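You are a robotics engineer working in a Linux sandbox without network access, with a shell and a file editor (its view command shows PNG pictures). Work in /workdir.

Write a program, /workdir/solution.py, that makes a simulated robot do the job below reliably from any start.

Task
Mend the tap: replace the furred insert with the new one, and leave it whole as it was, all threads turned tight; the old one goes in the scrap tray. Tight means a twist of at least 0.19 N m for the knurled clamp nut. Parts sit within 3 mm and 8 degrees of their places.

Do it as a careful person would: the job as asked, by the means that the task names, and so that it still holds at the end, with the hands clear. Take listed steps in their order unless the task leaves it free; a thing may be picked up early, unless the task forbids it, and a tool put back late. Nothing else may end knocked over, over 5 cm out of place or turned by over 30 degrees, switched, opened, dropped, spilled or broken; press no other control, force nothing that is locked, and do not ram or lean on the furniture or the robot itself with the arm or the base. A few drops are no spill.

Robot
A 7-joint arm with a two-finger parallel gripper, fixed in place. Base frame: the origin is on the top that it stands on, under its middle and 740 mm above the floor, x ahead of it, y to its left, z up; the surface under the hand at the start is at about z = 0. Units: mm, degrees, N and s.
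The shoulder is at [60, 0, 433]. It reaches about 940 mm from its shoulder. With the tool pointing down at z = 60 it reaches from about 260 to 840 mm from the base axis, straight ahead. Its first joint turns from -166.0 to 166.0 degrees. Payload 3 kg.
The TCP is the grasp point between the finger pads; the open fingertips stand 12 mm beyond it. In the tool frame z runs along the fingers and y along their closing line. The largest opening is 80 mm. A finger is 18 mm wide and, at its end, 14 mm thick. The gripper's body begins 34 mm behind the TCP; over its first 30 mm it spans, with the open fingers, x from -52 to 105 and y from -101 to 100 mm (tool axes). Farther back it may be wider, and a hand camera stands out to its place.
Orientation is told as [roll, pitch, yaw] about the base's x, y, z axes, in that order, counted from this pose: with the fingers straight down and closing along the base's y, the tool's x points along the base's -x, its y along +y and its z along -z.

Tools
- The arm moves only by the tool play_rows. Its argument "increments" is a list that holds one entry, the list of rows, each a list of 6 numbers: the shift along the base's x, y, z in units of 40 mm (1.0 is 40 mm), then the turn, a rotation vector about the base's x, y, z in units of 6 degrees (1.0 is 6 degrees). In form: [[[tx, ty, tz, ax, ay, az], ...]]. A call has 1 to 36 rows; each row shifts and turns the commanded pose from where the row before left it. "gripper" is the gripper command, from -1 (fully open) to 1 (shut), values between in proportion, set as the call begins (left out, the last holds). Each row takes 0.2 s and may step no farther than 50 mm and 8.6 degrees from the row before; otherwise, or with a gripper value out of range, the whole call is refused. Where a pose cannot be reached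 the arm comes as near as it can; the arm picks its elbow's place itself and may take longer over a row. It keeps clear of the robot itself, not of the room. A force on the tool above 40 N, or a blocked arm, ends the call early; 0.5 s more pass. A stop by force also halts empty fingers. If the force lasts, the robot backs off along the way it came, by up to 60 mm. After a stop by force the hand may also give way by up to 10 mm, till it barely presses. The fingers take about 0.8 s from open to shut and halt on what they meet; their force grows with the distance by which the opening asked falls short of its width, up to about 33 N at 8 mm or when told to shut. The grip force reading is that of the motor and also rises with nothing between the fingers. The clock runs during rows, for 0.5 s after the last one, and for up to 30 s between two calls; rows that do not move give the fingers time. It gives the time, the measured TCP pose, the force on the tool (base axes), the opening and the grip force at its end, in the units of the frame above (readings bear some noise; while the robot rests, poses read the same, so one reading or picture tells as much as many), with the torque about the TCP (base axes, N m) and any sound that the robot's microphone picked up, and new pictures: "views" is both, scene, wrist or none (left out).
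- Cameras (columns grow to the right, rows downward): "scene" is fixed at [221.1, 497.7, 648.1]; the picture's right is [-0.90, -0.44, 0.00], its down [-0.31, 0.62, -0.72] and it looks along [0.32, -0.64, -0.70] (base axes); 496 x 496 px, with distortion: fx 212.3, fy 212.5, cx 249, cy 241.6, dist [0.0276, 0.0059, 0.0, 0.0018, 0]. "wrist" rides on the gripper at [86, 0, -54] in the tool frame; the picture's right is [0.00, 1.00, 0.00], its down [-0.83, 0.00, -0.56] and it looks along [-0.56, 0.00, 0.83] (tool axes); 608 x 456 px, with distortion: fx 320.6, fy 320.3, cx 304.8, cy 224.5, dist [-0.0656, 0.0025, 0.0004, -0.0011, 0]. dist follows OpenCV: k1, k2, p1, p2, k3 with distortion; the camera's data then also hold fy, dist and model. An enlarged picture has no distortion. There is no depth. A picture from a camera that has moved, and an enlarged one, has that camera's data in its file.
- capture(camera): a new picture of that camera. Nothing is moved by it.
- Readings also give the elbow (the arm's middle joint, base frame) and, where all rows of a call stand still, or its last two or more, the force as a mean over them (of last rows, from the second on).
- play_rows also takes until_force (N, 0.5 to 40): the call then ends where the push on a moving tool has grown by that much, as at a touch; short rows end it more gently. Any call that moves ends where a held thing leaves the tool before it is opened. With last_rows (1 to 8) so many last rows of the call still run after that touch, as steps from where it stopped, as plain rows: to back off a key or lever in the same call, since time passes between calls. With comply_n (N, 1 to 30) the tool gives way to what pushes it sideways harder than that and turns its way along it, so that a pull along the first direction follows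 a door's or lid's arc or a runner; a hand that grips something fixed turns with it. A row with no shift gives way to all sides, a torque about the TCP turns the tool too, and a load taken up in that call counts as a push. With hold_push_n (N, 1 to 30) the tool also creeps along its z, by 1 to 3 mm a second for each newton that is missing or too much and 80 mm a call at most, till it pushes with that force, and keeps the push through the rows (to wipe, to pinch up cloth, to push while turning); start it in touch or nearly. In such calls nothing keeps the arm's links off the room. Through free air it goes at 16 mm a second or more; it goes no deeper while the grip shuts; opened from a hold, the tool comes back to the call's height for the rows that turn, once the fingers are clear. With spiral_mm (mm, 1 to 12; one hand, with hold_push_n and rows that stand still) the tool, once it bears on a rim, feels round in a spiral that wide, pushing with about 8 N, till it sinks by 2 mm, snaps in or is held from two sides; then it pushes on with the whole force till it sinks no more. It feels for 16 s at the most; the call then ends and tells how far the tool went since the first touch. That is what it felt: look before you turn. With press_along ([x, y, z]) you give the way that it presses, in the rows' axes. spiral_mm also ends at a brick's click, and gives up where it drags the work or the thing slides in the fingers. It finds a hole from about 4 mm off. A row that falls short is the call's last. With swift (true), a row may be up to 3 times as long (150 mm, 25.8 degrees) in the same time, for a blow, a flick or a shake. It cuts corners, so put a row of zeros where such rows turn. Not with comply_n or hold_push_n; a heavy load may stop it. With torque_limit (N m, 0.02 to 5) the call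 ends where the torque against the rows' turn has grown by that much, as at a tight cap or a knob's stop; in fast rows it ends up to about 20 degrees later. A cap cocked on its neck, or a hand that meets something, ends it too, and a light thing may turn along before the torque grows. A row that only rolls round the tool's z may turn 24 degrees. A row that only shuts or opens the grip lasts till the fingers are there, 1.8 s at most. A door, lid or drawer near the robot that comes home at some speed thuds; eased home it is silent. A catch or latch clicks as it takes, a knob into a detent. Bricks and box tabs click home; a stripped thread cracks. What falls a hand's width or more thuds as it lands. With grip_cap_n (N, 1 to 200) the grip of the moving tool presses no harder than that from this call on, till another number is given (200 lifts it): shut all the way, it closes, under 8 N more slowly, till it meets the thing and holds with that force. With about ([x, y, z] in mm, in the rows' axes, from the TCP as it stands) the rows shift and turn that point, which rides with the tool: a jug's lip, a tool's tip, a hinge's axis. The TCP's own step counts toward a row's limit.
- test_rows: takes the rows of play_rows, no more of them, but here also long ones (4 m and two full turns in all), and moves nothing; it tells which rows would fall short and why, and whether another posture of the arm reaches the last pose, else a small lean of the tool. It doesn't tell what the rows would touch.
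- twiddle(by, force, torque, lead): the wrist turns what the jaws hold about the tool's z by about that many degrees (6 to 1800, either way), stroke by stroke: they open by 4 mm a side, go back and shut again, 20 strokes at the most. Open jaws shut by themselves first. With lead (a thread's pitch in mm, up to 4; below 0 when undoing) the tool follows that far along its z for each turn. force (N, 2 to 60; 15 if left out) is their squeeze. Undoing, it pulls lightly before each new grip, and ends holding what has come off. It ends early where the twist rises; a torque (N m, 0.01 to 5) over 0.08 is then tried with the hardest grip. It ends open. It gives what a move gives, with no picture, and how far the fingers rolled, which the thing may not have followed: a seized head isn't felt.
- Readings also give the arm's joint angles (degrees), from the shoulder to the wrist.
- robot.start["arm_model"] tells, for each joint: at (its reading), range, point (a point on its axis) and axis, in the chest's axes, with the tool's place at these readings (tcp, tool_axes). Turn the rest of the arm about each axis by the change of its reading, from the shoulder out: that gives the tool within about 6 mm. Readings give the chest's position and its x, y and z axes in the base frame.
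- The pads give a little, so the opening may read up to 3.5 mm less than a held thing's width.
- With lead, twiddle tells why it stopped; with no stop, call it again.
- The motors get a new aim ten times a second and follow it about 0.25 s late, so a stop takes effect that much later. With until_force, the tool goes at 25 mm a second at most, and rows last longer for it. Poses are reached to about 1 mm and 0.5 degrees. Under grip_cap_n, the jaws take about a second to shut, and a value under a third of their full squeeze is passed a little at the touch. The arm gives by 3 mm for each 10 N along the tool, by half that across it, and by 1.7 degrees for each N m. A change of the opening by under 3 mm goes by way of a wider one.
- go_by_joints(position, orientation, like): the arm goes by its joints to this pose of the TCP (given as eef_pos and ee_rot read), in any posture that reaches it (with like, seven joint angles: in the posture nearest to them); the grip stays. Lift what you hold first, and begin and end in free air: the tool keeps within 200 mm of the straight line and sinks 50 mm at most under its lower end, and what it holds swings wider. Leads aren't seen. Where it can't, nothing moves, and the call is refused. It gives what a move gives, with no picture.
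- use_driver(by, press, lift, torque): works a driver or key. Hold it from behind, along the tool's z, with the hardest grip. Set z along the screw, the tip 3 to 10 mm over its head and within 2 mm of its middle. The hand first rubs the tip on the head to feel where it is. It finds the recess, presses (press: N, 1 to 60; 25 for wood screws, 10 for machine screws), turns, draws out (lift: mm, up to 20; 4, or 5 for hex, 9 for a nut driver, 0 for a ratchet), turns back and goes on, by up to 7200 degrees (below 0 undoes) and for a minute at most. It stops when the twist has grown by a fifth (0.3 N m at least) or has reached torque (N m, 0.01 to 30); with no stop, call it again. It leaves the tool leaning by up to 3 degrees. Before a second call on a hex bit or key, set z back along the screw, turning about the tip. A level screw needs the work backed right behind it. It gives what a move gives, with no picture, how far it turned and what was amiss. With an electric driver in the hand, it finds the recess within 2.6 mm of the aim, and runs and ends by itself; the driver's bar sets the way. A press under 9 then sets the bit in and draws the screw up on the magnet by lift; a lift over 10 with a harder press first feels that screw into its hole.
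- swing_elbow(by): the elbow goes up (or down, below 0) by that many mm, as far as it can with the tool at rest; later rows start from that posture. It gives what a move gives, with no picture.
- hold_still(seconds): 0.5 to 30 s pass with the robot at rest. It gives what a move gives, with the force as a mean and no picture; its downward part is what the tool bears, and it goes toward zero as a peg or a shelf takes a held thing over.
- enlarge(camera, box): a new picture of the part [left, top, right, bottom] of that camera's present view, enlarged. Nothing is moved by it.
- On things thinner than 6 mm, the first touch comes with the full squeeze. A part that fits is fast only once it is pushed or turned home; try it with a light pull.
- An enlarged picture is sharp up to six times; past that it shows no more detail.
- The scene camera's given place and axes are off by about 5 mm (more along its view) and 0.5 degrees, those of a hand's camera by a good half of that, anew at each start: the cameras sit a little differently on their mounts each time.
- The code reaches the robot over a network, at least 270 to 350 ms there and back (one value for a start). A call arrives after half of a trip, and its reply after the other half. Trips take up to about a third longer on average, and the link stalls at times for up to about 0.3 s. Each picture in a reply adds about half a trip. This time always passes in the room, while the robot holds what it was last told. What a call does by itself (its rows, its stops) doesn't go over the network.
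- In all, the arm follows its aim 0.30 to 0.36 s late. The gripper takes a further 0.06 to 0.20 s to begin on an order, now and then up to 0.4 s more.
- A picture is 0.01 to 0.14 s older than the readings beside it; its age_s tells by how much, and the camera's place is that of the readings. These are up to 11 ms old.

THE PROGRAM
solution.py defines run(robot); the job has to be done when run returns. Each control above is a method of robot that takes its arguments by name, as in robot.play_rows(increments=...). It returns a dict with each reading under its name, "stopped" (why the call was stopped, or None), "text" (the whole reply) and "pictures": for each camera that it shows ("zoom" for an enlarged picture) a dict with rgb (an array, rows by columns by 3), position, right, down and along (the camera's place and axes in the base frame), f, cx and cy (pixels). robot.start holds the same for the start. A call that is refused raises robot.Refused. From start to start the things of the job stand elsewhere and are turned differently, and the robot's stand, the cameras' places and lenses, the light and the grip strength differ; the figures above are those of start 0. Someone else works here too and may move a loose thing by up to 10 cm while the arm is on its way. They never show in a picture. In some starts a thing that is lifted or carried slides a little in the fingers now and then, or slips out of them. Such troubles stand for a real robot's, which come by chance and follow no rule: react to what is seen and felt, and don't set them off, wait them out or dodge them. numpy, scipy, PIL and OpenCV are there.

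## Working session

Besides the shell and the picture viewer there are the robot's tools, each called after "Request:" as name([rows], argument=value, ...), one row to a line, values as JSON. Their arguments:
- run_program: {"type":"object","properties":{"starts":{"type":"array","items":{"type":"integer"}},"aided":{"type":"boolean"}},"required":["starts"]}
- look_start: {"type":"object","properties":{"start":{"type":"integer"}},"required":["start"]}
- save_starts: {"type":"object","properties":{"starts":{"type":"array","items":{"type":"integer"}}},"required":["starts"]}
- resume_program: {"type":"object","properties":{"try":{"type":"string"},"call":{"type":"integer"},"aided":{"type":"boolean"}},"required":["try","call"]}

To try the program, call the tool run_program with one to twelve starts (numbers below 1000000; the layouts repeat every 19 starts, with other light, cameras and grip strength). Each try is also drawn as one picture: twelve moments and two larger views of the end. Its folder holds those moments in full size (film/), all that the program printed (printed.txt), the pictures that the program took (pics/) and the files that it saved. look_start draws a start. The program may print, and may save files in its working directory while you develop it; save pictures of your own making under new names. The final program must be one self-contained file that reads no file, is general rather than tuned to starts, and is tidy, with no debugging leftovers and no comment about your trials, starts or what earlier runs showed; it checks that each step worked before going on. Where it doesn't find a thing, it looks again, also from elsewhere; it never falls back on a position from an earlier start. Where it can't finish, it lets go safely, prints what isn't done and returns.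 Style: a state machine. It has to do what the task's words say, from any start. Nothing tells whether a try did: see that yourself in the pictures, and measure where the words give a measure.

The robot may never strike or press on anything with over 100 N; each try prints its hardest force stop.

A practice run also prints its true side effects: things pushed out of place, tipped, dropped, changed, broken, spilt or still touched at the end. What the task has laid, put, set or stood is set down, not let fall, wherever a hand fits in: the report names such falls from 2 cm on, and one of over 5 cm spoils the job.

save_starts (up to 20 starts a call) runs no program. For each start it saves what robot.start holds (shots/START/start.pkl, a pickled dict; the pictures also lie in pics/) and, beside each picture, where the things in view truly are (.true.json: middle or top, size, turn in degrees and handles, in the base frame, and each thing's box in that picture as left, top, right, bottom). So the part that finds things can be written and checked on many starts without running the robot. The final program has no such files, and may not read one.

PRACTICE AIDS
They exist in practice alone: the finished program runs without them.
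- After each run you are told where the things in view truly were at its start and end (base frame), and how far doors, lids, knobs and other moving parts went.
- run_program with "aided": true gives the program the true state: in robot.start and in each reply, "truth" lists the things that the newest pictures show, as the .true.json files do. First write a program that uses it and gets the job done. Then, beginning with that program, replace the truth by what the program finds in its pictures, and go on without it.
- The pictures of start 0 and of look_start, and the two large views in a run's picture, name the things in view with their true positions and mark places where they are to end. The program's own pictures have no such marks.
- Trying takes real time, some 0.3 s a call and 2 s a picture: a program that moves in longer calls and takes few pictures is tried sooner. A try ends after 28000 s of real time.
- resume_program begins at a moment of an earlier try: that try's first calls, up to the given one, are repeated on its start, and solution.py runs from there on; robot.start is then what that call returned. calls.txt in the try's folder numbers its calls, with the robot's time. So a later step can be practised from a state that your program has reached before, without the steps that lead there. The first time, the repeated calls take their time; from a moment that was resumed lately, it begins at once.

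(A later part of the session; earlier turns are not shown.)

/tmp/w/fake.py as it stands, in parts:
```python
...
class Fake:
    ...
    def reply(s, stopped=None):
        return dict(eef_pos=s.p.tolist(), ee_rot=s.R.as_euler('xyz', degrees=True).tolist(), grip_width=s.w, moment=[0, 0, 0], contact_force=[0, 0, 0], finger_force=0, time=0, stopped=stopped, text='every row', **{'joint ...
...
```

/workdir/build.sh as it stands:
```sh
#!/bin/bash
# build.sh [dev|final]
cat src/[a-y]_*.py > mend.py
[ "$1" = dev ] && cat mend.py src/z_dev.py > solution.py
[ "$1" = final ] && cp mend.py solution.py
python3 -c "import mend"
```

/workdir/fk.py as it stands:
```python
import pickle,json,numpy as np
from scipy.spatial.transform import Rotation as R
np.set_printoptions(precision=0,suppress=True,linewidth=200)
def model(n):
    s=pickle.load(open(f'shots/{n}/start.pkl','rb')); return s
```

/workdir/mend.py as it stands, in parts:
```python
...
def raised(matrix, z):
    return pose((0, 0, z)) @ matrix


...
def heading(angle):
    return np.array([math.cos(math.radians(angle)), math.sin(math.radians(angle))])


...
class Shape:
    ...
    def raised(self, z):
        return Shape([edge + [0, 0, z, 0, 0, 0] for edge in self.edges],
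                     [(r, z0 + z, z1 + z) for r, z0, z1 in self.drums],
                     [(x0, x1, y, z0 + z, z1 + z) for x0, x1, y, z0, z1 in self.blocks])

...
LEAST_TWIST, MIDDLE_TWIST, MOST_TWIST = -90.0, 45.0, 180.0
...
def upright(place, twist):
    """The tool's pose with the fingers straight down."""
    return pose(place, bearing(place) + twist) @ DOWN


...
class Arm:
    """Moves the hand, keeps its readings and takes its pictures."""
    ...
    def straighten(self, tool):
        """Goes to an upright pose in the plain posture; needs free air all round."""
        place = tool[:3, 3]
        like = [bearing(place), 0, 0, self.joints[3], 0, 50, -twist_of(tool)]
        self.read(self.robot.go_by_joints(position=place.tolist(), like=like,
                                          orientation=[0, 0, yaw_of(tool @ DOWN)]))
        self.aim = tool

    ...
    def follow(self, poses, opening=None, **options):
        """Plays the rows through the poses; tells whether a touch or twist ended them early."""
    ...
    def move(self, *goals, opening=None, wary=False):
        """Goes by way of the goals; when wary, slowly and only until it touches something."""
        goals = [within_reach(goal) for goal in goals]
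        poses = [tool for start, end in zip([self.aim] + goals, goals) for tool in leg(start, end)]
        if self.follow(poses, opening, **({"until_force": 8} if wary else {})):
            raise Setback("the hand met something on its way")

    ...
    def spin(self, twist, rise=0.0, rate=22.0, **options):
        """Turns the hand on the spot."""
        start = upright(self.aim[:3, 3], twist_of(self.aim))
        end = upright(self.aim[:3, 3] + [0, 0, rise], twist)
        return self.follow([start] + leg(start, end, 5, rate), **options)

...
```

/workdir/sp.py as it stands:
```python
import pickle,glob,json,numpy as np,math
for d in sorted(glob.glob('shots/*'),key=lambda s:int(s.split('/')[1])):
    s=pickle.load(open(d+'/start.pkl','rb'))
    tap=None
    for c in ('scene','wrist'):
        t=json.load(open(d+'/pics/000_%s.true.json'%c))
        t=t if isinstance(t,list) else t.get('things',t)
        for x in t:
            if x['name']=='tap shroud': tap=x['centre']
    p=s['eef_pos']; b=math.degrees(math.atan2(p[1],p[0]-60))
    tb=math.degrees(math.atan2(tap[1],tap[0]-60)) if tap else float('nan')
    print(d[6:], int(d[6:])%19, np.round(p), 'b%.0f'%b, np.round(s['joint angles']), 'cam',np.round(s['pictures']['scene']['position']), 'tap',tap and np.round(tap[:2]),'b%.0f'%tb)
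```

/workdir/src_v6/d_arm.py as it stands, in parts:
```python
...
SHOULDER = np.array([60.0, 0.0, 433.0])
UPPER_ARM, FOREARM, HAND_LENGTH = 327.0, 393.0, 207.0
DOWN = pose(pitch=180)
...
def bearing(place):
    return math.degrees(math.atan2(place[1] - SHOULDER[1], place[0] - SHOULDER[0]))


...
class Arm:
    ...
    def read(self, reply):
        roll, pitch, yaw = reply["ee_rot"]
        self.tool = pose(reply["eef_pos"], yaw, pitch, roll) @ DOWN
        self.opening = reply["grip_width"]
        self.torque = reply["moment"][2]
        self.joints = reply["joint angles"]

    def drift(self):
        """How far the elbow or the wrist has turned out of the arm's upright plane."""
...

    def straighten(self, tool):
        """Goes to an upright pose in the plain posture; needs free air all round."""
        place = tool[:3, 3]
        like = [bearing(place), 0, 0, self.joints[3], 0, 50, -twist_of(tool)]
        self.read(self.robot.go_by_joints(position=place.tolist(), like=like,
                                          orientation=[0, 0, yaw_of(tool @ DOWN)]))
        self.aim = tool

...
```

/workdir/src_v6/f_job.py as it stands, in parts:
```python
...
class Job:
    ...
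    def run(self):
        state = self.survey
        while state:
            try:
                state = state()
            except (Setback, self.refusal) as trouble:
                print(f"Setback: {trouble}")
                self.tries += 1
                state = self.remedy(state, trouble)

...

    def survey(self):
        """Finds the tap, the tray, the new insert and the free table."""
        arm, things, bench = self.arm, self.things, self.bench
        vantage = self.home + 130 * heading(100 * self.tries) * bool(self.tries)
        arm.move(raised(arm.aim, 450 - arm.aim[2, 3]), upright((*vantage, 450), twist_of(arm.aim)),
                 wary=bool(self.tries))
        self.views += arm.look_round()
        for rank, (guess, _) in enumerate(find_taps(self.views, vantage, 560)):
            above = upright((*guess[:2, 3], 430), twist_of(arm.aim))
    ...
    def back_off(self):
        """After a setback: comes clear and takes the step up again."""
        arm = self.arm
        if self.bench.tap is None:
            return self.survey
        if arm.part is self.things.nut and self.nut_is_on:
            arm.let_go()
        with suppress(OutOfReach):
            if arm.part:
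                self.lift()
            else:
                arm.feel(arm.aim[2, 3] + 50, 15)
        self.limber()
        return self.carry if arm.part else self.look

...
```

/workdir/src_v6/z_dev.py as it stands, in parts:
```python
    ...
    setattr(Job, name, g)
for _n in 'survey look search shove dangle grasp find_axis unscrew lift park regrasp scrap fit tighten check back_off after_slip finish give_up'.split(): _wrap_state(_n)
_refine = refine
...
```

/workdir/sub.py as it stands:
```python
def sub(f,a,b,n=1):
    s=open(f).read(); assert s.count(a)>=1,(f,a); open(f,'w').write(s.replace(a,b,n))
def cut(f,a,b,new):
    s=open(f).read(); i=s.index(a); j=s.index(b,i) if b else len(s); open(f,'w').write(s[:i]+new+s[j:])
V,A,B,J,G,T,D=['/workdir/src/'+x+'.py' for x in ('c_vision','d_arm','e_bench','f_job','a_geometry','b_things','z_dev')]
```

Request:
run_program(starts=[100,366,252,92], aided=true)

```text
start 100: the program ran to its end; ended at 3 s after 6 calls; force stops 0; side effects: none; picture: runs/049_start100/film.png
truly, at the start (base frame, mm): new insert middle [71.0, 600.0, 14.0], turned 70.0 degrees; tap shroud middle [143.0, 536.0, 121.0], turned 45.0 degrees; heat stop ring middle [143.0, 536.0, 160.0], turned 45.0 degrees; tap lever middle [169.0, 562.0, 176.0], turned 45.0 degrees; scrap tray top [341.0, 776.0, 4.0], turned 45.0 degrees
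truly, at the end (base frame, mm): new insert middle [71.0, 600.0, 14.0], turned 70.0 degrees; tap shroud middle [143.0, 536.0, 121.0], turned 45.0 degrees; heat stop ring middle [143.0, 536.0, 160.0], turned 45.0 degrees; tap lever middle [169.0, 562.0, 176.0], turned 45.0 degrees; scrap tray top [341.0, 776.0, 4.0], turned 45.0 degrees
start [ 68. -32.  52. 134.  27.  69. 105.] [-205.  355.  452.]
refused (np.float64(60.0), np.float64(450.0), 450) it found no way there; nothing moved
refused (np.float64(-44.0), np.float64(60.0), 650) it found no way there; nothing moved
refused (np.float64(-12.0), np.float64(96.0), 700) it found no way there; nothing moved
refused (np.float64(-128.0), np.float64(68.0), 650) it found no way there; nothing moved
refused (np.float64(-44.0), np.float64(60.0), 650) it found no way there; nothing moved
refused (np.float64(-27.0), np.float64(50.0), 750) it found no way there; nothing moved

start 366: the program ran to its end; ended at 5 s after 1 calls; force stops 0; side effects: none; picture: runs/049_start366/film.png
truly, at the start (base frame, mm): new insert middle [71.0, 600.0, 14.0], turned 70.0 degrees; tap shroud middle [143.0, 536.0, 121.0], turned 45.0 degrees; heat stop ring middle [143.0, 536.0, 160.0], turned 45.0 degrees; tap lever middle [169.0, 562.0, 176.0], turned 45.0 degrees; scrap tray top [341.0, 776.0, 4.0], turned 45.0 degrees
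truly, at the end (base frame, mm): new insert middle [71.0, 600.0, 14.0], turned 70.0 degrees; tap shroud middle [143.0, 536.0, 121.0], turned 45.0 degrees; tap lever middle [169.0, 562.0, 176.0], turned 45.0 degrees; scrap tray top [341.0, 776.0, 4.0], turned 45.0 degrees
start [  35.   58.  103.  131.  -58.   78. -194.] [-216.  396.  376.]
ok (np.float64(60.0), np.float64(450.0), 450) [ 89. -18.   1. 135.   0.  63. -45.] [ 60. 450. 450.]

start 252: the program ran to its end; ended at 5 s after 1 calls; force stops 0; side effects: none; picture: runs/049_start252/film.png
truly, at the start (base frame, mm): new insert middle [71.0, 600.0, 14.0], turned 70.0 degrees; tap shroud middle [143.0, 536.0, 121.0], turned 45.0 degrees; heat stop ring middle [143.0, 536.0, 160.0], turned 45.0 degrees; tap lever middle [169.0, 562.0, 176.0], turned 45.0 degrees; scrap tray top [341.0, 776.0, 4.0], turned 45.0 degrees
truly, at the end (base frame, mm): new insert middle [71.0, 600.0, 14.0], turned 70.0 degrees; tap shroud middle [143.0, 536.0, 121.0], turned 45.0 degrees; tap lever middle [169.0, 562.0, 176.0], turned 45.0 degrees; scrap tray top [341.0, 776.0, 4.0], turned 45.0 degrees
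start [ 46. -12.  60. 130.  12.  56.  99.] [-95. 476. 398.]
ok (np.float64(60.0), np.float64(450.0), 450) [ 89. -18.   1. 135.   0.  63. -45.] [ 60. 450. 450.]

start 92: the program ran to its end; ended at 2 s after 6 calls; force stops 0; side effects: none; picture: runs/049_start92/film.png
truly, at the start (base frame, mm): new insert middle [87.0, -455.0, 14.0], turned 22.0 degrees; tap shroud middle [72.0, -620.0, 121.0], turned 90.0 degrees; heat stop ring middle [72.0, -620.0, 160.0], turned 90.0 degrees; tap lever middle [72.0, -583.0, 176.0], turned 90.0 degrees; scrap tray top [42.0, -310.0, 4.0], turned 90.0 degrees; leaflet middle [-185.0, -433.0, 133.0], turned 95.0 degrees
truly, at the end (base frame, mm): new insert middle [87.0, -455.0, 14.0], turned 22.0 degrees; tap shroud middle [72.0, -620.0, 121.0], turned 90.0 degrees; heat stop ring middle [72.0, -620.0, 160.0], turned 90.0 degrees; tap lever middle [72.0, -583.0, 176.0], turned 90.0 degrees; scrap tray top [42.0, -310.0, 4.0], turned 90.0 degrees; leaflet middle [-185.0, -433.0, 133.0], turned 95.0 degrees
start [-123.    2.   -1.  112.    0.   67. -124.] [-259. -466.  463.]
refused (np.float64(60.0), np.float64(450.0), 450) it found no way there; nothing moved
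refused (np.float64(-44.0), np.float64(60.0), 650) it found no way there; nothing moved
refused (np.float64(-12.0), np.float64(96.0), 700) it found no way there; nothing moved
refused (np.float64(-128.0), np.float64(68.0), 650) it found no way there; nothing moved
refused (np.float64(-44.0), np.float64(60.0), 650) it found no way there; nothing moved
refused (np.float64(-27.0), np.float64(50.0), 750) it found no way there; nothing moved
```

Request:
save_starts(starts=[1911,1930,1949,1968,1987,2006,2025,2044,2063,2082,1913,1932,1951,1970,1989,2008,2027,2046,2065,2084])

```text
shots/1911: start.pkl, pics/000_scene.true.json, pics/000_wrist.true.json
shots/1930: start.pkl, pics/000_scene.true.json, pics/000_wrist.true.json
shots/1949: start.pkl, pics/000_scene.true.json, pics/000_wrist.true.json
shots/1968: start.pkl, pics/000_scene.true.json, pics/000_wrist.true.json
shots/1987: start.pkl, pics/000_scene.true.json, pics/000_wrist.true.json
shots/2006: start.pkl, pics/000_scene.true.json, pics/000_wrist.true.json
shots/2025: start.pkl, pics/000_scene.true.json, pics/000_wrist.true.json
shots/2044: start.pkl, pics/000_scene.true.json, pics/000_wrist.true.json
shots/2063: start.pkl, pics/000_scene.true.json, pics/000_wrist.true.json
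shots/2082: start.pkl, pics/000_scene.true.json, pics/000_wrist.true.json
shots/1913: start.pkl, pics/000_scene.true.json, pics/000_wrist.true.json
shots/1932: start.pkl, pics/000_scene.true.json, pics/000_wrist.true.json
shots/1951: start.pkl, pics/000_scene.true.json, pics/000_wrist.true.json
shots/1970: start.pkl, pics/000_scene.true.json, pics/000_wrist.true.json
shots/1989: start.pkl, pics/000_scene.true.json, pics/000_wrist.true.json
shots/2008: start.pkl, pics/000_scene.true.json, pics/000_wrist.true.json
shots/2027: start.pkl, pics/000_scene.true.json, pics/000_wrist.true.json
shots/2046: start.pkl, pics/000_scene.true.json, pics/000_wrist.true.json
shots/2065: start.pkl, pics/000_scene.true.json, pics/000_wrist.true.json
shots/2084: start.pkl, pics/000_scene.true.json, pics/000_wrist.true.json
```

Request:
save_starts(starts=[1908,1927,1946,1965,1984,2003,2022,1916,1935,1954,1973,1992,2011,2030,2049,1909,1928,1947,1966,1985])

```text
shots/1908: start.pkl, pics/000_scene.true.json, pics/000_wrist.true.json
shots/1927: start.pkl, pics/000_scene.true.json, pics/000_wrist.true.json
shots/1946: start.pkl, pics/000_scene.true.json, pics/000_wrist.true.json
shots/1965: start.pkl, pics/000_scene.true.json, pics/000_wrist.true.json
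shots/1984: start.pkl, pics/000_scene.true.json, pics/000_wrist.true.json
shots/2003: start.pkl, pics/000_scene.true.json, pics/000_wrist.true.json
shots/2022: start.pkl, pics/000_scene.true.json, pics/000_wrist.true.json
shots/1916: start.pkl, pics/000_scene.true.json, pics/000_wrist.true.json
shots/1935: start.pkl, pics/000_scene.true.json, pics/000_wrist.true.json
shots/1954: start.pkl, pics/000_scene.true.json, pics/000_wrist.true.json
shots/1973: start.pkl, pics/000_scene.true.json, pics/000_wrist.true.json
shots/1992: start.pkl, pics/000_scene.true.json, pics/000_wrist.true.json
shots/2011: start.pkl, pics/000_scene.true.json, pics/000_wrist.true.json
shots/2030: start.pkl, pics/000_scene.true.json, pics/000_wrist.true.json
shots/2049: start.pkl, pics/000_scene.true.json, pics/000_wrist.true.json
shots/1909: start.pkl, pics/000_scene.true.json, pics/000_wrist.true.json
shots/1928: start.pkl, pics/000_scene.true.json, pics/000_wrist.true.json
shots/1947: start.pkl, pics/000_scene.true.json, pics/000_wrist.true.json
shots/1966: start.pkl, pics/000_scene.true.json, pics/000_wrist.true.json
shots/1985: start.pkl, pics/000_scene.true.json, pics/000_wrist.true.json
```

```bash
cd /workdir && python3 sp.py | tail -40 | cut -c1-82; python3 - <<'E'
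exec(open('/workdir/fk.py').read())
# mast's top, from two scene pictures
def ray(n,u,v):
    j=model(n)['pictures']['scene']; k=j['rgb'].shape[0]/456
    d=np.array(j['along'])+np.array(j['right'])*(u*k-j['cx'])/j['f']+np.array(j['down'])*(v*k-j['cy'])/j['f']; return np.array(j['position']),d
for n,pts in ((100,((135,46),(153,308),(160,70))),(366,((804-608,76),(810-608,272)))):
  for u,v in pts:
    p,d=ray(n,u,v); print(n,p+d*(168-p[1])/d[1])
E
```

```text
1908 8 [388. 292. 453.] b42 [ 52. -20.  -9. 136.  -4.  64.  45.] cam [ 220. -647. 
1909 9 [131. 463. 362.] b81 [ 78.  -8.   4. 139.   1.  49.  81.] cam [ 400. -647. 
1911 11 [-209.  478.  394.] b119 [134.   2. -15. 121.   1.  56. 119.] cam [219. 50
1913 13 [113. 514. 370.] b84 [ 83.  -1.   1. 129.   0.  52.  84.] cam [ 400. -498.
1916 16 [ 344. -346.  380.] b-51 [-50. -13.  -0. 142.  -0.  52. -50.] cam [ 398. -
1927 8 [-79. 479. 383.] b106 [ 46. -10.  60. 132.  11.  54.  98.] cam [ 399. -497.
1928 9 [440. 154. 367.] b22 [ 20. -19.   2. 149.   1.  50.  22.] cam [ 220. -497. 
1930 11 [-64. 484. 434.] b104 [ 45. -16.  56. 127.  14.  62.  93.] cam [ 400. -647
1932 13 [245. 456. 389.] b68 [ 64.  -7.   4. 133.   0.  54.  68.] cam [ 400. -497.
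1935 16 [ 211. -347.  415.] b-66 [-66. -29.  -0. 150.  -0.  59. -66.] cam [ 398. -
1946 8 [-149.  462.  379.] b114 [ 56.  -6.  58. 131.   7.  53. 109.] cam [219. 649
1947 9 [431.  55. 437.] b8 [ 13. -31.  -4. 148.  -2.  63.  10.] cam [ 400. -497.  
1949 11 [-174.  400.  383.] b120 [  28.   62.  106.  133.  -59.   82. -197.] cam [
1951 13 [ 50. 530. 429.] b91 [ 79.  -3.  12. 122.   1.  61.  91.] cam [ 398. -647.
1954 16 [ -32. -438.  461.] b-102 [-101.  -19.   -1.  134.   -0.   64. -102.] cam 
1965 8 [376. 296. 377.] b43 [ 41. -16.   2. 144.   1.  51.  43.] cam [ 220. -497. 
1966 9 [246. 356. 456.] b62 [ 61. -27.   2. 142.   1.  65.  62.] cam [ 400. -646. 
1968 11 [208. 394. 389.] b69 [ 68. -19.   1. 146.   1.  53.  69.] cam [ 400. -647.
1970 13 [-179.  372.  467.] b123 [ 63. -34.  51. 133.  27.  72. 100.] cam [ 49. 64
1973 16 [-197. -522.  364.] b-116 [-116.   10.   -0.  116.    0.   54. -116.] cam 
1984 8 [405. 146. 457.] b23 [ 22. -32.   1. 146.   1.  66.  22.] cam [ 220. -498. 
1985 9 [364. 120. 451.] b22 [ 20. -42.   1. 153.   1.  68.  21.] cam [ 221. -497. 
1987 11 [433. 218. 396.] b30 [ 28. -18.   2. 143.   1.  54.  30.] cam [ 402. -643.
1989 13 [254. 410. 386.] b65 [ 63. -13.   2. 140.   0.  53.  64.] cam [ 50. 648. 8
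1992 16 [   9. -441.  406.] b-97 [-96. -16.  -0. 140.  -0.  56. -96.] cam [ 398. -
2003 8 [284. 426. 358.] b62 [ 60.  -6.   2. 137.   0.  49.  62.] cam [ 398. -647. 
2006 11 [-54. 475. 362.] b104 [ 54.  -8.  49. 135.   8.  50.  98.] cam [ 399. -497
2008 13 [ 69. 497. 439.] b89 [ 65. -10.  23. 128.   4.  61.  86.] cam [ 401. -647.
2011 16 [ -80. -457.  375.] b-107 [-107.   -8.   -0.  136.    0.   51. -107.] cam 
2022 8 [446. 177. 397.] b25 [ 23. -19.   2. 144.   1.  55.  24.] cam [ 401. -497. 
2025 11 [203. 461. 382.] b73 [ 69.  -8.   4. 135.   1.  52.  72.] cam [ 401. -497.
2027 13 [422. 256. 451.] b35 [ 33. -19.   2. 136.   1.  63.  34.] cam [ 220. -497.
2030 16 [-289. -390.  450.] b-132 [-125.   -5.   -6.  122.   -1.   63. -131.] cam 
2044 11 [132. 508. 381.] b82 [ 79.  -2.   3. 129.   0.  53.  82.] cam [ 399. -497.
2046 13 [174. 351. 448.] b72 [ 70. -33.   1. 148.   1.  65.  71.] cam [220. 648. 8
2049 16 [ 222. -355.  410.] b-65 [-65. -26.  -0. 149.  -0.  58. -65.] cam [ 398. -
2063 11 [ 12. 382. 362.] b97 [ 62. -28.  36. 153.  20.  52.  81.] cam [ 399. -648.
2065 13 [458. 257. 402.] b33 [ 29. -11.   4. 135.   1.  55.  32.] cam [ 220. -646.
2082 11 [259. 402. 427.] b64 [ 61. -17.   2. 137.   1.  59.  63.] cam [ 400. -647.
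2084 13 [-168.  455.  366.] b117 [ 79.  -3.  38. 131.   2.  51. 115.] cam [399. 64
100 [-166.  168.  997.]
100 [-183.  168.   96.]
100 [-81. 168. 922.]
366 [-161.  168.  988.]
366 [-179.  168.  105.]
```

```bash
cd /workdir && cat mend.py > solution.py && cat >> solution.py <<'E'

def run(robot):
    arm = Arm(robot)
    MAST = np.array([-170, 168])
    print('start', np.round(arm.joints), np.round(arm.tool[:3,3]), robot.start['elbow'])
    try:
        arm.spin(MIDDLE_TWIST)
        arm.move(raised(arm.aim, 550 - arm.aim[2, 3]))
        for a0 in range(100, 400, 30):
            poses = [upright((*(MAST + 180 * heading(a)), 550), MIDDLE_TWIST) for a in range(a0, a0 + 30, 3)]
            arm.follow(poses)
            r = robot.hold_still(seconds=0.5)
            print(a0, np.round(arm.joints), np.round(arm.tool[:3,3]), r['elbow'], r['contact_force'])
        arm.straighten(upright((60, 450, 450), MIDDLE_TWIST))
        print('end', np.round(arm.joints), np.round(arm.tool[:3,3]))
    except (Setback, robot.Refused) as e:
        print('trouble', e, np.round(arm.joints), np.round(arm.tool[:3,3]))
E
```

```text
(no output)
```

Request:
run_program(starts=[100,1970], aided=true)

```text
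start 100: the program ran to its end; ended at 53 s after 23 calls; force stops 0; side effects: none; picture: runs/052_start100/film.png
truly, at the start (base frame, mm): new insert middle [71.0, 600.0, 14.0], turned 70.0 degrees; tap shroud middle [143.0, 536.0, 121.0], turned 45.0 degrees; heat stop ring middle [143.0, 536.0, 160.0], turned 45.0 degrees; tap lever middle [169.0, 562.0, 176.0], turned 45.0 degrees; scrap tray top [341.0, 776.0, 4.0], turned 45.0 degrees
truly, at the end (base frame, mm): new insert middle [71.0, 600.0, 14.0], turned 70.0 degrees; tap shroud middle [143.0, 536.0, 121.0], turned 45.0 degrees; tap lever middle [169.0, 562.0, 176.0], turned 45.0 degrees; scrap tray top [341.0, 776.0, 4.0], turned 45.0 degrees
start [ 68. -32.  52. 134.  27.  69. 105.] [-205.  355.  452.] [-48.8, -91.2, 726.8]
100 [ 84. -27.  44. 120.  18.  81. -60.] [-279.  312.  549.] [-4.2, -80.7, 744.1] [0.1, 0.5, -0.4]
130 [ 91. -29.  47. 120.  21.  82. -63.] [-336.  239.  550.] [-0.7, -100.3, 735.7] [0.1, 0.4, 0.6]
160 [101. -36.  46. 124.  25.  84. -68.] [-349.  146.  549.] [26.9, -149.3, 720.8] [0.9, 1.1, -1.3]
190 [113. -48.  41. 131.  29.  89. -74.] [-314.   60.  551.] [83.2, -199.2, 691.0] [0.2, 0.4, -0.4]
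220 [124. -62.  33. 140.  29.  96. -79.] [-240.    3.  550.] [162.0, -228.5, 643.4] [-0.3, -0.1, -0.8]
250 [132. -76.  24. 148.  24. 106. -84.] [-148.  -10.  550.] [226.0, -239.4, 581.1] [0.1, -1.1, -0.3]
280 [128. -87.  12. 153.  14. 113. -80.] [-61.  24. 550.] [232.5, -260.0, 532.9] [-1.0, -0.2, 0.3]
310 [105. -84.   6. 154.   6. 111. -61.] [ -4.  98. 551.] [130.6, -297.5, 546.7] [0.1, 0.3, -0.2]
340 [ 96. -68.   5. 151.   4.  98. -52.] [  9. 190. 550.] [78.4, -260.1, 625.9] [1.0, -0.6, 0.2]
370 [103. -50.   3. 144.   2.  86. -48.] [-26. 276. 550.] [96.3, -185.9, 700.7] [0.3, 0.9, -0.2]
end [ 90. -18.   0. 135.   0.  63. -45.] [ 60. 450. 450.]

start 1970: the program ran to its end; ended at 50 s after 23 calls; force stops 0; side effects: none; picture: runs/052_start1970/film.png
truly, at the start (base frame, mm): new insert middle [103.0, 402.0, 14.0], turned 95.0 degrees; tap shroud middle [178.0, 620.0, 121.0], turned -90.0 degrees; heat stop ring middle [178.0, 620.0, 160.0], turned -90.0 degrees; tap lever middle [178.0, 583.0, 176.0], turned -90.0 degrees; scrap tray top [208.0, 310.0, 4.0], turned -90.0 degrees
truly, at the end (base frame, mm): new insert middle [103.0, 402.0, 14.0], turned 95.0 degrees; tap shroud middle [178.0, 620.0, 121.0], turned -90.0 degrees; tap lever middle [178.0, 583.0, 176.0], turned -90.0 degrees
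start [ 63. -34.  51. 133.  27.  72. 100.] [-179.  372.  467.] [-60.5, -89.9, 726.1]
100 [ 70. -35.  52. 119.  27.  85. -68.] [-278.  312.  551.] [-50.0, -110.7, 724.0] [-0.2, 0.1, -0.1]
130 [ 77. -38.  55. 119.  30.  86. -71.] [-335.  238.  550.] [-37.0, -138.8, 714.3] [0.1, 0.2, -0.6]
160 [ 89. -45.  52. 123.  34.  89. -75.] [-348.  147.  549.] [-9.8, -186.4, 692.9] [-0.4, -0.2, 0.4]
190 [102. -55.  45. 130.  36.  94. -80.] [-313.   60.  551.] [52.0, -235.4, 660.0] [-0.5, -0.5, -0.4]
220 [116. -67.  36. 139.  34. 101. -86.] [-240.    2.  550.] [128.8, -258.4, 616.5] [0.3, -0.1, 0.0]
250 [123. -80.  26. 147.  27. 109. -90.] [-148.  -11.  550.] [191.9, -270.2, 558.3] [-0.2, 0.4, -0.5]
280 [120. -89.  14. 152.  16. 115. -86.] [-61.  23. 550.] [197.2, -283.9, 518.8] [0.1, -0.5, -1.3]
310 [ 98. -85.   8. 154.   8. 112. -67.] [ -5.  98. 549.] [91.5, -304.3, 539.9] [0.4, 0.8, -0.7]
340 [ 87. -69.   9. 150.   9.  98. -58.] [  8. 191. 550.] [33.2, -266.3, 622.3] [1.1, 0.9, -0.7]
370 [101. -50.   4. 143.   3.  86. -49.] [-26. 277. 550.] [88.1, -185.5, 698.0] [0.4, 0.1, -0.2]
end [ 90. -18.  -0. 135.   0.  63. -45.] [ 60. 450. 450.]
```

View /workdir/runs/052_start100/film.png

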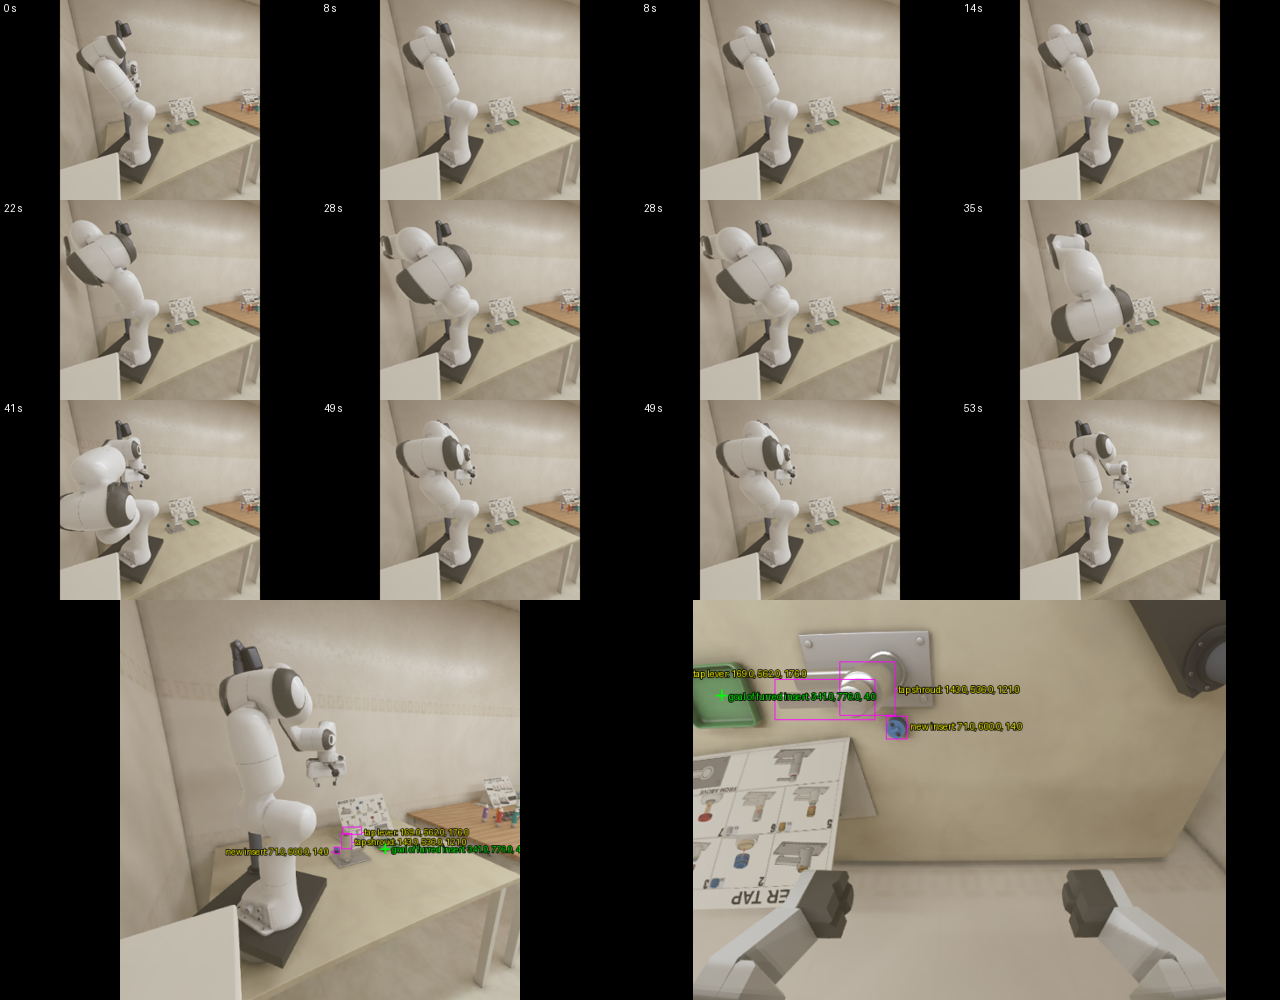

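```bash
cd /workdir && python3 - <<'E'
from sub import *
sub(A,'''UPPER_ARM, FOREARM, HAND_LENGTH''','''MAST = np.array([-170.0, 168.0])   # stands on a rear corner of the robot's stand
UPPER_ARM, FOREARM, HAND_LENGTH''')
sub(A,'''        self.joints = reply["joint angles"]
''','''        self.joints = reply["joint angles"]
        self.elbow = reply["elbow"]
''')
sub(A,'''    def straighten(self, tool):''','''    def is_hooked(self):
        """Whether the forearm passes behind the mast."""
        x, y, _ = self.tool[:3, 3] - self.elbow
        return (MAST - self.elbow[:2]) @ (-y, x) < 85 * math.hypot(x, y)

    def unhook(self):
        """Leads the hand on round the mast, over the shoulder, until it is in front of it."""
        x, y = self.tool[:2, 3] - MAST
        angles = np.arange(math.degrees(math.atan2(y, x)) % 360, 400, 3)
        way = [upright((*MAST + 180 * heading(angle), 550), MIDDLE_TWIST) for angle in angles]
        self.spin(MIDDLE_TWIST)
        self.move(way[0])
        self.follow(way)

    def straighten(self, tool):''')
sub(J,'''        state = self.survey
        while''','''        state = self.unfold
        while''')
sub(J,'''    def survey(self):''','''    def unfold(self):
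        """Brings an arm that stands close by the robot's mast out to the side, clear of it."""
        arm = self.arm
        if bearing(arm.tool[:, 3]) > 100:
            if arm.is_hooked():
                arm.unhook()
            self.home = SHOULDER[:2] + (0, 450)
            with suppress(self.refusal):
                arm.straighten(upright((*self.home, 450), MIDDLE_TWIST))
        return self.survey

    def survey(self):''')
sub(J,'''        if self.bench.tap is None:
            return self.survey''','''        if self.bench.tap is None:
            return self.unfold''')
sub(D,"'survey look search","'unfold survey look search")
E
./build.sh dev; cat tl.sh; grep -n -E '^(==|!!)|identify|grasp pose' runs/047_start96/log.txt | awk '/!!/{f=1} f' | head -50 | cut -c1-200; grep -n -B4 '^!! Slip' runs/047_start96/log.txt | cut -c1-250
```

```text
#!/bin/bash
# tl.sh run partname [n]: timeline after the last drop
awk -v p="== after_slip $2" 'index($0,p){f=1} f' runs/$1/log.txt | grep -E "^==|^!!|identify|HANG|LETGO|grasp pose|locate" | sed -E 's/guess \([^)]*\) //; s/\[(0\.[0-9]*)[0-9, .]*\]/\1/; s/ +/ /g'"; s/$2 //" | cut -c1-140 | grep -vE "^== (look|lift|back_off|search|grasp|park)" | head -${3:-30}
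45:!! Slipped the lever slipped from the fingers
46:== after_slip lever tries 1
50:== search lever tries 1
60:    identify lever guess (383.5 -493.8 164.5 y135.1 t0.0) -> None [0.24, 0.19, 0.18, 0.16, 0.15, 0.15] 
81:    identify lever guess (171.9 -548.2 2.5 y0.0 t7.0) -> None [0.4, 0.39, 0.36, 0.33, 0.33, 0.31] 
91:    identify lever guess (203.9 -557.9 2.5 y0.0 t7.0) -> None [0.42, 0.4, 0.35, 0.32, 0.32, 0.27] 
110:    identify lever guess (263.0 -392.4 2.5 y0.0 t7.0) -> (262.3 -391.9 26.0 y-106.4 t175.9) [0.65, 0.55, 0.41, 0.38, 0.26, 0.26] 
111:== grasp lever tries 1
112:!! HemmedIn the hand has no room at the lever
113:== shove lever tries 2
119:== search lever tries 2
140:    identify lever guess (261.0 -398.5 2.5 y0.0 t7.0) -> (260.8 -397.9 25.0 y-151.3 t180.0) [0.59, 0.57, 0.48, 0.41, 0.26, 0.25] 
141:== grasp lever tries 2
142:    grasp pose (206.4 -427.7 15.0 y28.7 t0.0) twist 100 room 23
147:== dangle lever tries 2
150:!! Slipped the lever slipped from the fingers
151:== after_slip lever tries 3
155:== search lever tries 3
176:    identify lever guess (243.1 -406.2 2.5 y0.0 t7.0) -> (242.7 -406.3 25.0 y-151.0 t180.0) [0.65, 0.64, 0.41, 0.39, 0.22, 0.21] 
177:== grasp lever tries 3
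178:    grasp pose (188.5 -436.4 15.0 y29.0 t0.0) twist 103 room 41
183:== dangle lever tries 3
186:!! Slipped the lever slipped from the fingers
187:== after_slip lever tries 4
191:== search lever tries 4
210:    identify lever guess (194.3 -431.5 2.5 y0.0 t7.0) -> (194.0 -431.6 25.0 y-166.3 t180.0) [0.67, 0.63, 0.47, 0.43, 0.2, 0.18] 
211:== grasp lever tries 4
212:    grasp pose (133.8 -446.2 15.0 y13.7 t0.0) twist 94 room 77
219:== dangle lever tries 4
224:== regrasp lever tries 4
226:== park lever tries 4
231:== look lever tries 5
232:    grasp pose (514.8 -214.5 16.9 y125.1 t7.0) twist 150 room 22
236:== search lever tries 5
257:    identify lever guess (533.1 -231.5 2.5 y0.0 t7.0) -> (532.4 -230.2 2.5 y-64.0 t7.0) [0.64, 0.63, 0.48, 0.39, 0.3, 0.27] 
258:== grasp lever tries 5
259:    grasp pose (533.2 -231.8 16.9 y116.0 t7.0) twist 142 room 24
264:== lift lever tries 5
266:== park lever tries 5
270:== check lever tries 5
274:== look heat stop ring tries 0
275:    grasp pose (383.5 -493.8 169.5 y-14.9 t0.0) twist 42 room -7
279:== grasp heat stop ring tries 0
280:    grasp pose (385.0 -493.7 169.5 y-14.9 t0.0) twist 42 room -7
286:== lift heat stop ring tries 0
288:== park heat stop ring tries 0
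292:== check heat stop ring tries 0
296:== look shroud tries 0
297:    grasp pose (383.5 -493.8 151.0 y-14.9 t0.0) twist 42 room -9
301:== grasp shroud tries 0
41-== lift lever tries 0
42-36  n7 {'until_f': 15} t 60.6 p [383.9, -492.2, 206.3] e [ 0.2  0.2 -0.2] r [0.0, 0.1, -45.0] F [0.3, -0.5, -1.9] Mz 0.02 w 37.8 f 26.2 j -74 28 18 118 -14 36 -2  
43-== park lever tries 0
44-38  n15  t 63.4 p [439.9, -490.6, 218.1] e [-99.1  -1.3 131.2] r [0.0, -1.1, -44.5] F [0.3, -0.5, 0.1] Mz -0.01 w 0.1 f 20.2 j -70 30 19 112 -15 39 2 STOP stopped in row 7: the held thing left the tool; th ['heard: thud']
45:!! Slipped the lever slipped from the fingers
--
146-127  n1 {'grip_ca': 4, 'gripper': 1.0} t 255.0 p [205.4, -427.8, 14.5] e [-0.9 -0.2 -0.5] r [-0.1, -0.2, 28.7] F [-0.1, -0.9, 0.3] Mz -0.03 w 18.0 f 5.3 j -80 44 2 134 -35 2 -72  
147-== dangle lever tries 2
148-128  n28 {'until_f': 10} t 261.6 p [206.3, -426.8, 149.1] e [ 0.   0.8 -0.9] r [-0.1, -0.1, 28.6] F [-0.1, 0.5, -1.2] Mz 0.0 w 18.0 f 5.1 j -95 21 20 144 -24 17 -82  
149-129  n14  t 263.9 p [205.0, -426.4, 282.0] e [ -1.3   1.2 -28. ] r [-0.2, 0.0, 28.8] F [1.0, -0.7, -0.2] Mz 0.0 w 0.0 f 1.1 j -102 -3 31 146 2 36 -102 STOP stopped in row 7: the held thing left the tool; th ['heard: thud']
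150:!! Slipped the lever slipped from the fingers
--
182-157  n1 {'grip_ca': 4, 'gripper': 1.0} t 334.5 p [188.3, -437.2, 14.8] e [-0.2 -0.5 -0.2] r [0.0, -0.1, 29.3] F [-0.6, 0.6, -0.3] Mz 0.0 w 18.3 f 3.0 j -72 44 -0 135 9 1 -110  
183-== dangle lever tries 3
184-158  n28 {'until_f': 10} t 341.0 p [188.3, -438.6, 148.7] e [-0.2 -1.9 -1.3] r [0.0, -0.1, 29.3] F [0.4, -0.5, -2.0] Mz 0.0 w 18.3 f 3.2 j -68 20 -5 144 6 16 -107  
185-159  n14  t 343.8 p [188.7, -437.1, 308.8] e [ 0.2 -0.4 -1.2] r [0.2, -1.6, 29.2] F [-0.6, 0.1, 0.6] Mz 0.01 w 0.0 f 6.4 j -65 -5 -9 144 1 41 -104 STOP stopped in row 10: the held thing left the tool; t ['heard: thud']
186:!! Slipped the lever slipped from the fingers
```

Request:
run_program(starts=[119,1949,103,104,105,107,108,109,110,111,112,113])

```text
start 119: the program ran to its end; ended at 713 s after 331 calls; force stops 0; side effects: none; picture: runs/053_start119/film.png
truly, at the start (base frame, mm): new insert middle [71.0, 600.0, 14.0], turned 70.0 degrees; tap shroud middle [143.0, 536.0, 121.0], turned 45.0 degrees; heat stop ring middle [143.0, 536.0, 160.0], turned 45.0 degrees; tap lever middle [169.0, 562.0, 176.0], turned 45.0 degrees; scrap tray top [341.0, 776.0, 4.0], turned 45.0 degrees
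truly, at the end (base frame, mm): tap shroud middle [143.0, 536.0, 121.0], turned 45.0 degrees; heat stop ring middle [142.0, 536.0, 161.0], turned 45.0 degrees; tap lever middle [167.0, 563.0, 175.0], turned 46.0 degrees; furred insert middle [345.0, 768.0, 18.0], turned 12.0 degrees; scrap tray top [341.0, 777.0, 4.0], turned 45.0 degrees; leaflet middle [180.0, 902.0, 133.0], turned 51.0 degrees
end 712.4 calls 331 left 0

start 1949: the program ran to its end; ended at 587 s after 276 calls; force stops 0; side effects: none; picture: runs/053_start1949/film.png
truly, at the start (base frame, mm): new insert middle [312.0, 557.0, 14.0], turned 147.0 degrees; tap shroud middle [143.0, 465.0, 121.0], turned 45.0 degrees; heat stop ring middle [143.0, 465.0, 160.0], turned 45.0 degrees; tap lever middle [169.0, 491.0, 176.0], turned 45.0 degrees; scrap tray top [341.0, 706.0, 4.0], turned 45.0 degrees
truly, at the end (base frame, mm): tap shroud middle [143.0, 465.0, 121.0], turned 45.0 degrees; heat stop ring middle [143.0, 466.0, 161.0], turned 45.0 degrees; tap lever middle [169.0, 491.0, 175.0], turned 45.0 degrees; furred insert middle [341.0, 707.0, 18.0], turned 60.0 degrees; scrap tray top [341.0, 706.0, 4.0], turned 45.0 degrees; leaflet middle [105.0, 719.0, 133.0], turned 45.0 degrees
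end 586.4 calls 276 left 0

start 103: the program ran to its end; ended at 1092 s after 588 calls; force stops 0; side effects: none; picture: runs/053_start103/film.png
truly, at the start (base frame, mm): new insert middle [244.0, 434.0, 14.0], turned 134.0 degrees; tap shroud middle [278.0, 620.0, 121.0], turned -90.0 degrees; heat stop ring middle [278.0, 620.0, 160.0], turned -90.0 degrees; tap lever middle [278.0, 583.0, 176.0], turned -90.0 degrees; scrap tray top [308.0, 310.0, 4.0], turned -90.0 degrees; scrap tray middle [308.0, 310.0, 13.0], turned -90.0 degrees
truly, at the end (base frame, mm): new insert middle [244.0, 434.0, 14.0], turned 134.0 degrees; tap cartridge middle [256.0, 632.0, 147.0], turned -108.0 degrees; tap shroud middle [147.0, 580.0, 33.0], turned -159.0 degrees; tap lever middle [441.0, 611.0, 11.0], turned 1.0 degrees; knurled clamp nut middle [267.0, 626.0, 123.0], turned 36.0 degrees; scrap tray top [308.0, 310.0, 4.0], turned -90.0 degrees; leaflet middle [546.0, 257.0, 133.0], turned -110.0 degrees; scrap tray middle [308.0, 310.0, 13.0], turned -90.0 degrees
Setback: the heat stop ring slipped from the fingers
Setback: the fingers did not close on the heat stop ring
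Setback: the heat stop ring slipped from the fingers
Setback: stopped in row 1: the held thing left the tool; the commanded pose is now the measured one
Setback: the clamp nut slipped from the fingers
Setback: the clamp nut was not found
Setback: the clamp nut was not found
Setback: the clamp nut was not found
Not done: take off the clamp nut; take off the cartridge; scrap the furred insert; fit the new insert; fit the cartridge; fit the clamp nut; fit the shroud; fit the heat stop ring; fit the lever
end 1091.3 calls 588 left 9

start 104: the program ran to its end; ended at 571 s after 277 calls; force stops 0; side effects: none; picture: runs/053_start104/film.png
truly, at the start (base frame, mm): new insert middle [581.0, 458.0, 14.0], turned 153.0 degrees; tap shroud middle [284.0, 395.0, 121.0], turned 45.0 degrees; tap lever middle [310.0, 421.0, 176.0], turned 45.0 degrees; scrap tray top [482.0, 635.0, 4.0], turned 45.0 degrees; leaflet middle [194.0, 684.0, 133.0], turned 59.0 degrees
truly, at the end (base frame, mm): tap shroud middle [285.0, 395.0, 121.0], turned 45.0 degrees; heat stop ring middle [285.0, 394.0, 161.0], turned 45.0 degrees; tap lever middle [311.0, 420.0, 175.0], turned 45.0 degrees; furred insert middle [492.0, 635.0, 18.0], turned 45.0 degrees; scrap tray top [482.0, 635.0, 4.0], turned 45.0 degrees; leaflet middle [194.0, 684.0, 133.0], turned 59.0 degrees
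end 571.2 calls 277 left 0

start 105: the program ran to its end; ended at 632 s after 290 calls; force stops 0; side effects: none; picture: runs/053_start105/film.png
truly, at the start (base frame, mm): new insert middle [512.0, 261.0, 14.0], turned -48.0 degrees; tap shroud middle [635.0, 171.0, 121.0], turned -135.0 degrees; heat stop ring middle [635.0, 171.0, 160.0], turned -135.0 degrees; tap lever middle [609.0, 145.0, 176.0], turned -135.0 degrees; scrap tray top [437.0, -69.0, 4.0], turned -135.0 degrees; leaflet middle [662.0, -193.0, 133.0], turned -121.0 degrees; scrap tray middle [437.0, -69.0, 13.0], turned -135.0 degrees
truly, at the end (base frame, mm): tap shroud middle [635.0, 171.0, 121.0], turned -132.0 degrees; heat stop ring middle [636.0, 172.0, 161.0], turned -134.0 degrees; tap lever middle [609.0, 145.0, 175.0], turned -134.0 degrees; furred insert middle [437.0, -70.0, 18.0], turned 150.0 degrees; scrap tray top [437.0, -69.0, 4.0], turned -135.0 degrees; leaflet middle [662.0, -193.0, 133.0], turned -121.0 degrees
end 631.6 calls 290 left 0

start 107: the program ran to its end; ended at 564 s after 276 calls; force stops 0; side effects: none; picture: runs/053_start107/film.png
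truly, at the start (base frame, mm): new insert middle [353.0, -294.0, 14.0], turned 79.0 degrees; tap shroud middle [419.0, -458.0, 121.0], turned 135.0 degrees; tap lever middle [393.0, -432.0, 176.0], turned 135.0 degrees; scrap tray top [178.0, -260.0, 4.0], turned 135.0 degrees; scrap tray middle [178.0, -260.0, 13.0], turned 135.0 degrees
truly, at the end (base frame, mm): tap shroud middle [419.0, -458.0, 121.0], turned 136.0 degrees; tap lever middle [392.0, -433.0, 175.0], turned 135.0 degrees; furred insert middle [179.0, -259.0, 18.0], turned 30.0 degrees; scrap tray top [178.0, -260.0, 4.0], turned 135.0 degrees
end 564.1 calls 276 left 0

start 108: the program ran to its end; ended at 649 s after 309 calls; force stops 0; side effects: none; picture: runs/053_start108/film.png
truly, at the start (base frame, mm): new insert middle [103.0, 402.0, 14.0], turned 95.0 degrees; tap shroud middle [178.0, 620.0, 121.0], turned -90.0 degrees; heat stop ring middle [178.0, 620.0, 160.0], turned -90.0 degrees; tap lever middle [178.0, 583.0, 176.0], turned -90.0 degrees; scrap tray top [208.0, 310.0, 4.0], turned -90.0 degrees
truly, at the end (base frame, mm): tap shroud middle [177.0, 620.0, 121.0], turned -90.0 degrees; tap lever middle [178.0, 583.0, 175.0], turned -90.0 degrees; furred insert middle [207.0, 310.0, 18.0], turned 165.0 degrees; scrap tray top [208.0, 310.0, 4.0], turned -90.0 degrees; leaflet middle [433.0, 353.0, 133.0], turned -92.0 degrees
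end 648.7 calls 309 left 0

start 109: the program ran to its end; ended at 663 s after 321 calls; force stops 0; side effects: none; picture: runs/053_start109/film.png
truly, at the start (base frame, mm): new insert middle [587.0, 35.0, 14.0], turned 165.0 degrees; tap shroud middle [480.0, 178.0, 121.0], turned 0.0 degrees; heat stop ring middle [480.0, 178.0, 160.0], turned 0.0 degrees; tap lever middle [517.0, 178.0, 176.0], turned 0.0 degrees; scrap tray top [790.0, 208.0, 4.0], turned 0.0 degrees
truly, at the end (base frame, mm): tap shroud middle [481.0, 178.0, 121.0], turned 1.0 degrees; heat stop ring middle [481.0, 178.0, 161.0], turned 0.0 degrees; tap lever middle [518.0, 178.0, 175.0], turned 0.0 degrees; furred insert middle [790.0, 209.0, 18.0], turned 0.0 degrees; scrap tray top [790.0, 208.0, 4.0], turned 0.0 degrees
Setback: the shroud slipped from the fingers
Setback: the fingers did not close on the new insert
end 662.6 calls 321 left 0

start 110: the program ran to its end; ended at 589 s after 287 calls; force stops 0; side effects: none; picture: runs/053_start110/film.png
truly, at the start (base frame, mm): new insert middle [404.0, 21.0, 14.0], turned 51.0 degrees; tap shroud middle [570.0, -78.0, 121.0], turned 180.0 degrees; heat stop ring middle [570.0, -78.0, 160.0], turned -180.0 degrees; tap lever middle [533.0, -78.0, 176.0], turned 180.0 degrees; scrap tray top [260.0, -108.0, 4.0], turned 180.0 degrees; leaflet middle [203.0, -331.0, 133.0], turned -174.0 degrees
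truly, at the end (base frame, mm): tap shroud middle [570.0, -78.0, 121.0], turned -180.0 degrees; heat stop ring middle [570.0, -78.0, 161.0], turned 180.0 degrees; tap lever middle [533.0, -78.0, 175.0], turned -180.0 degrees; furred insert middle [261.0, -115.0, 18.0], turned 45.0 degrees; scrap tray top [260.0, -108.0, 4.0], turned -180.0 degrees
end 588.9 calls 287 left 0

start 111: the program ran to its end; ended at 690 s after 328 calls; force stops 0; side effects: none; picture: runs/053_start111/film.png
truly, at the start (base frame, mm): new insert middle [87.0, -455.0, 14.0], turned 22.0 degrees; tap shroud middle [72.0, -620.0, 121.0], turned 90.0 degrees; heat stop ring middle [72.0, -620.0, 160.0], turned 90.0 degrees; tap lever middle [72.0, -583.0, 176.0], turned 90.0 degrees; scrap tray top [42.0, -310.0, 4.0], turned 90.0 degrees; leaflet middle [-185.0, -433.0, 133.0], turned 95.0 degrees
truly, at the end (base frame, mm): tap shroud middle [72.0, -620.0, 121.0], turned 90.0 degrees; heat stop ring middle [72.0, -619.0, 161.0], turned 91.0 degrees; tap lever middle [71.0, -583.0, 175.0], turned 90.0 degrees; furred insert middle [39.0, -309.0, 18.0], turned 105.0 degrees; scrap tray top [42.0, -310.0, 4.0], turned 90.0 degrees; leaflet middle [-185.0, -433.0, 133.0], turned 95.0 degrees
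end 689.5 calls 328 left 0

start 112: the program ran to its end; ended at 727 s after 360 calls; force stops 1, the hardest at 40 N; side effects: none; picture: runs/053_start112/film.png
truly, at the start (base frame, mm): new insert middle [526.0, -332.0, 14.0], turned -122.0 degrees; tap shroud middle [454.0, -423.0, 121.0], turned 135.0 degrees; tap lever middle [428.0, -397.0, 176.0], turned 135.0 degrees; scrap tray top [380.0, -192.0, 4.0], turned 148.0 degrees; scrap tray middle [380.0, -192.0, 13.0], turned 148.0 degrees
truly, at the end (base frame, mm): tap shroud middle [454.0, -423.0, 121.0], turned 136.0 degrees; tap lever middle [428.0, -397.0, 175.0], turned 136.0 degrees
Setback: stopped in row 1: the force on the tool passed its limit at 40 N (the readings are from after the stop); the commanded pose is now the measured one
end 727.1 calls 360 left 0

start 113: the program ran to its end; ended at 661 s after 324 calls; force stops 0; side effects: none; picture: runs/053_start113/film.png
truly, at the start (base frame, mm): new insert middle [311.0, 120.0, 14.0], turned 28.0 degrees; tap shroud middle [570.0, -78.0, 121.0], turned 180.0 degrees; heat stop ring middle [570.0, -78.0, 160.0], turned -180.0 degrees; tap lever middle [533.0, -78.0, 176.0], turned 180.0 degrees; scrap tray top [260.0, -108.0, 4.0], turned 180.0 degrees
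truly, at the end (base frame, mm): tap shroud middle [570.0, -78.0, 121.0], turned -179.0 degrees; tap lever middle [534.0, -78.0, 175.0], turned -179.0 degrees; furred insert middle [260.0, -113.0, 18.0], turned 46.0 degrees; scrap tray top [260.0, -108.0, 4.0], turned -180.0 degrees
end 661.3 calls 324 left 0
```

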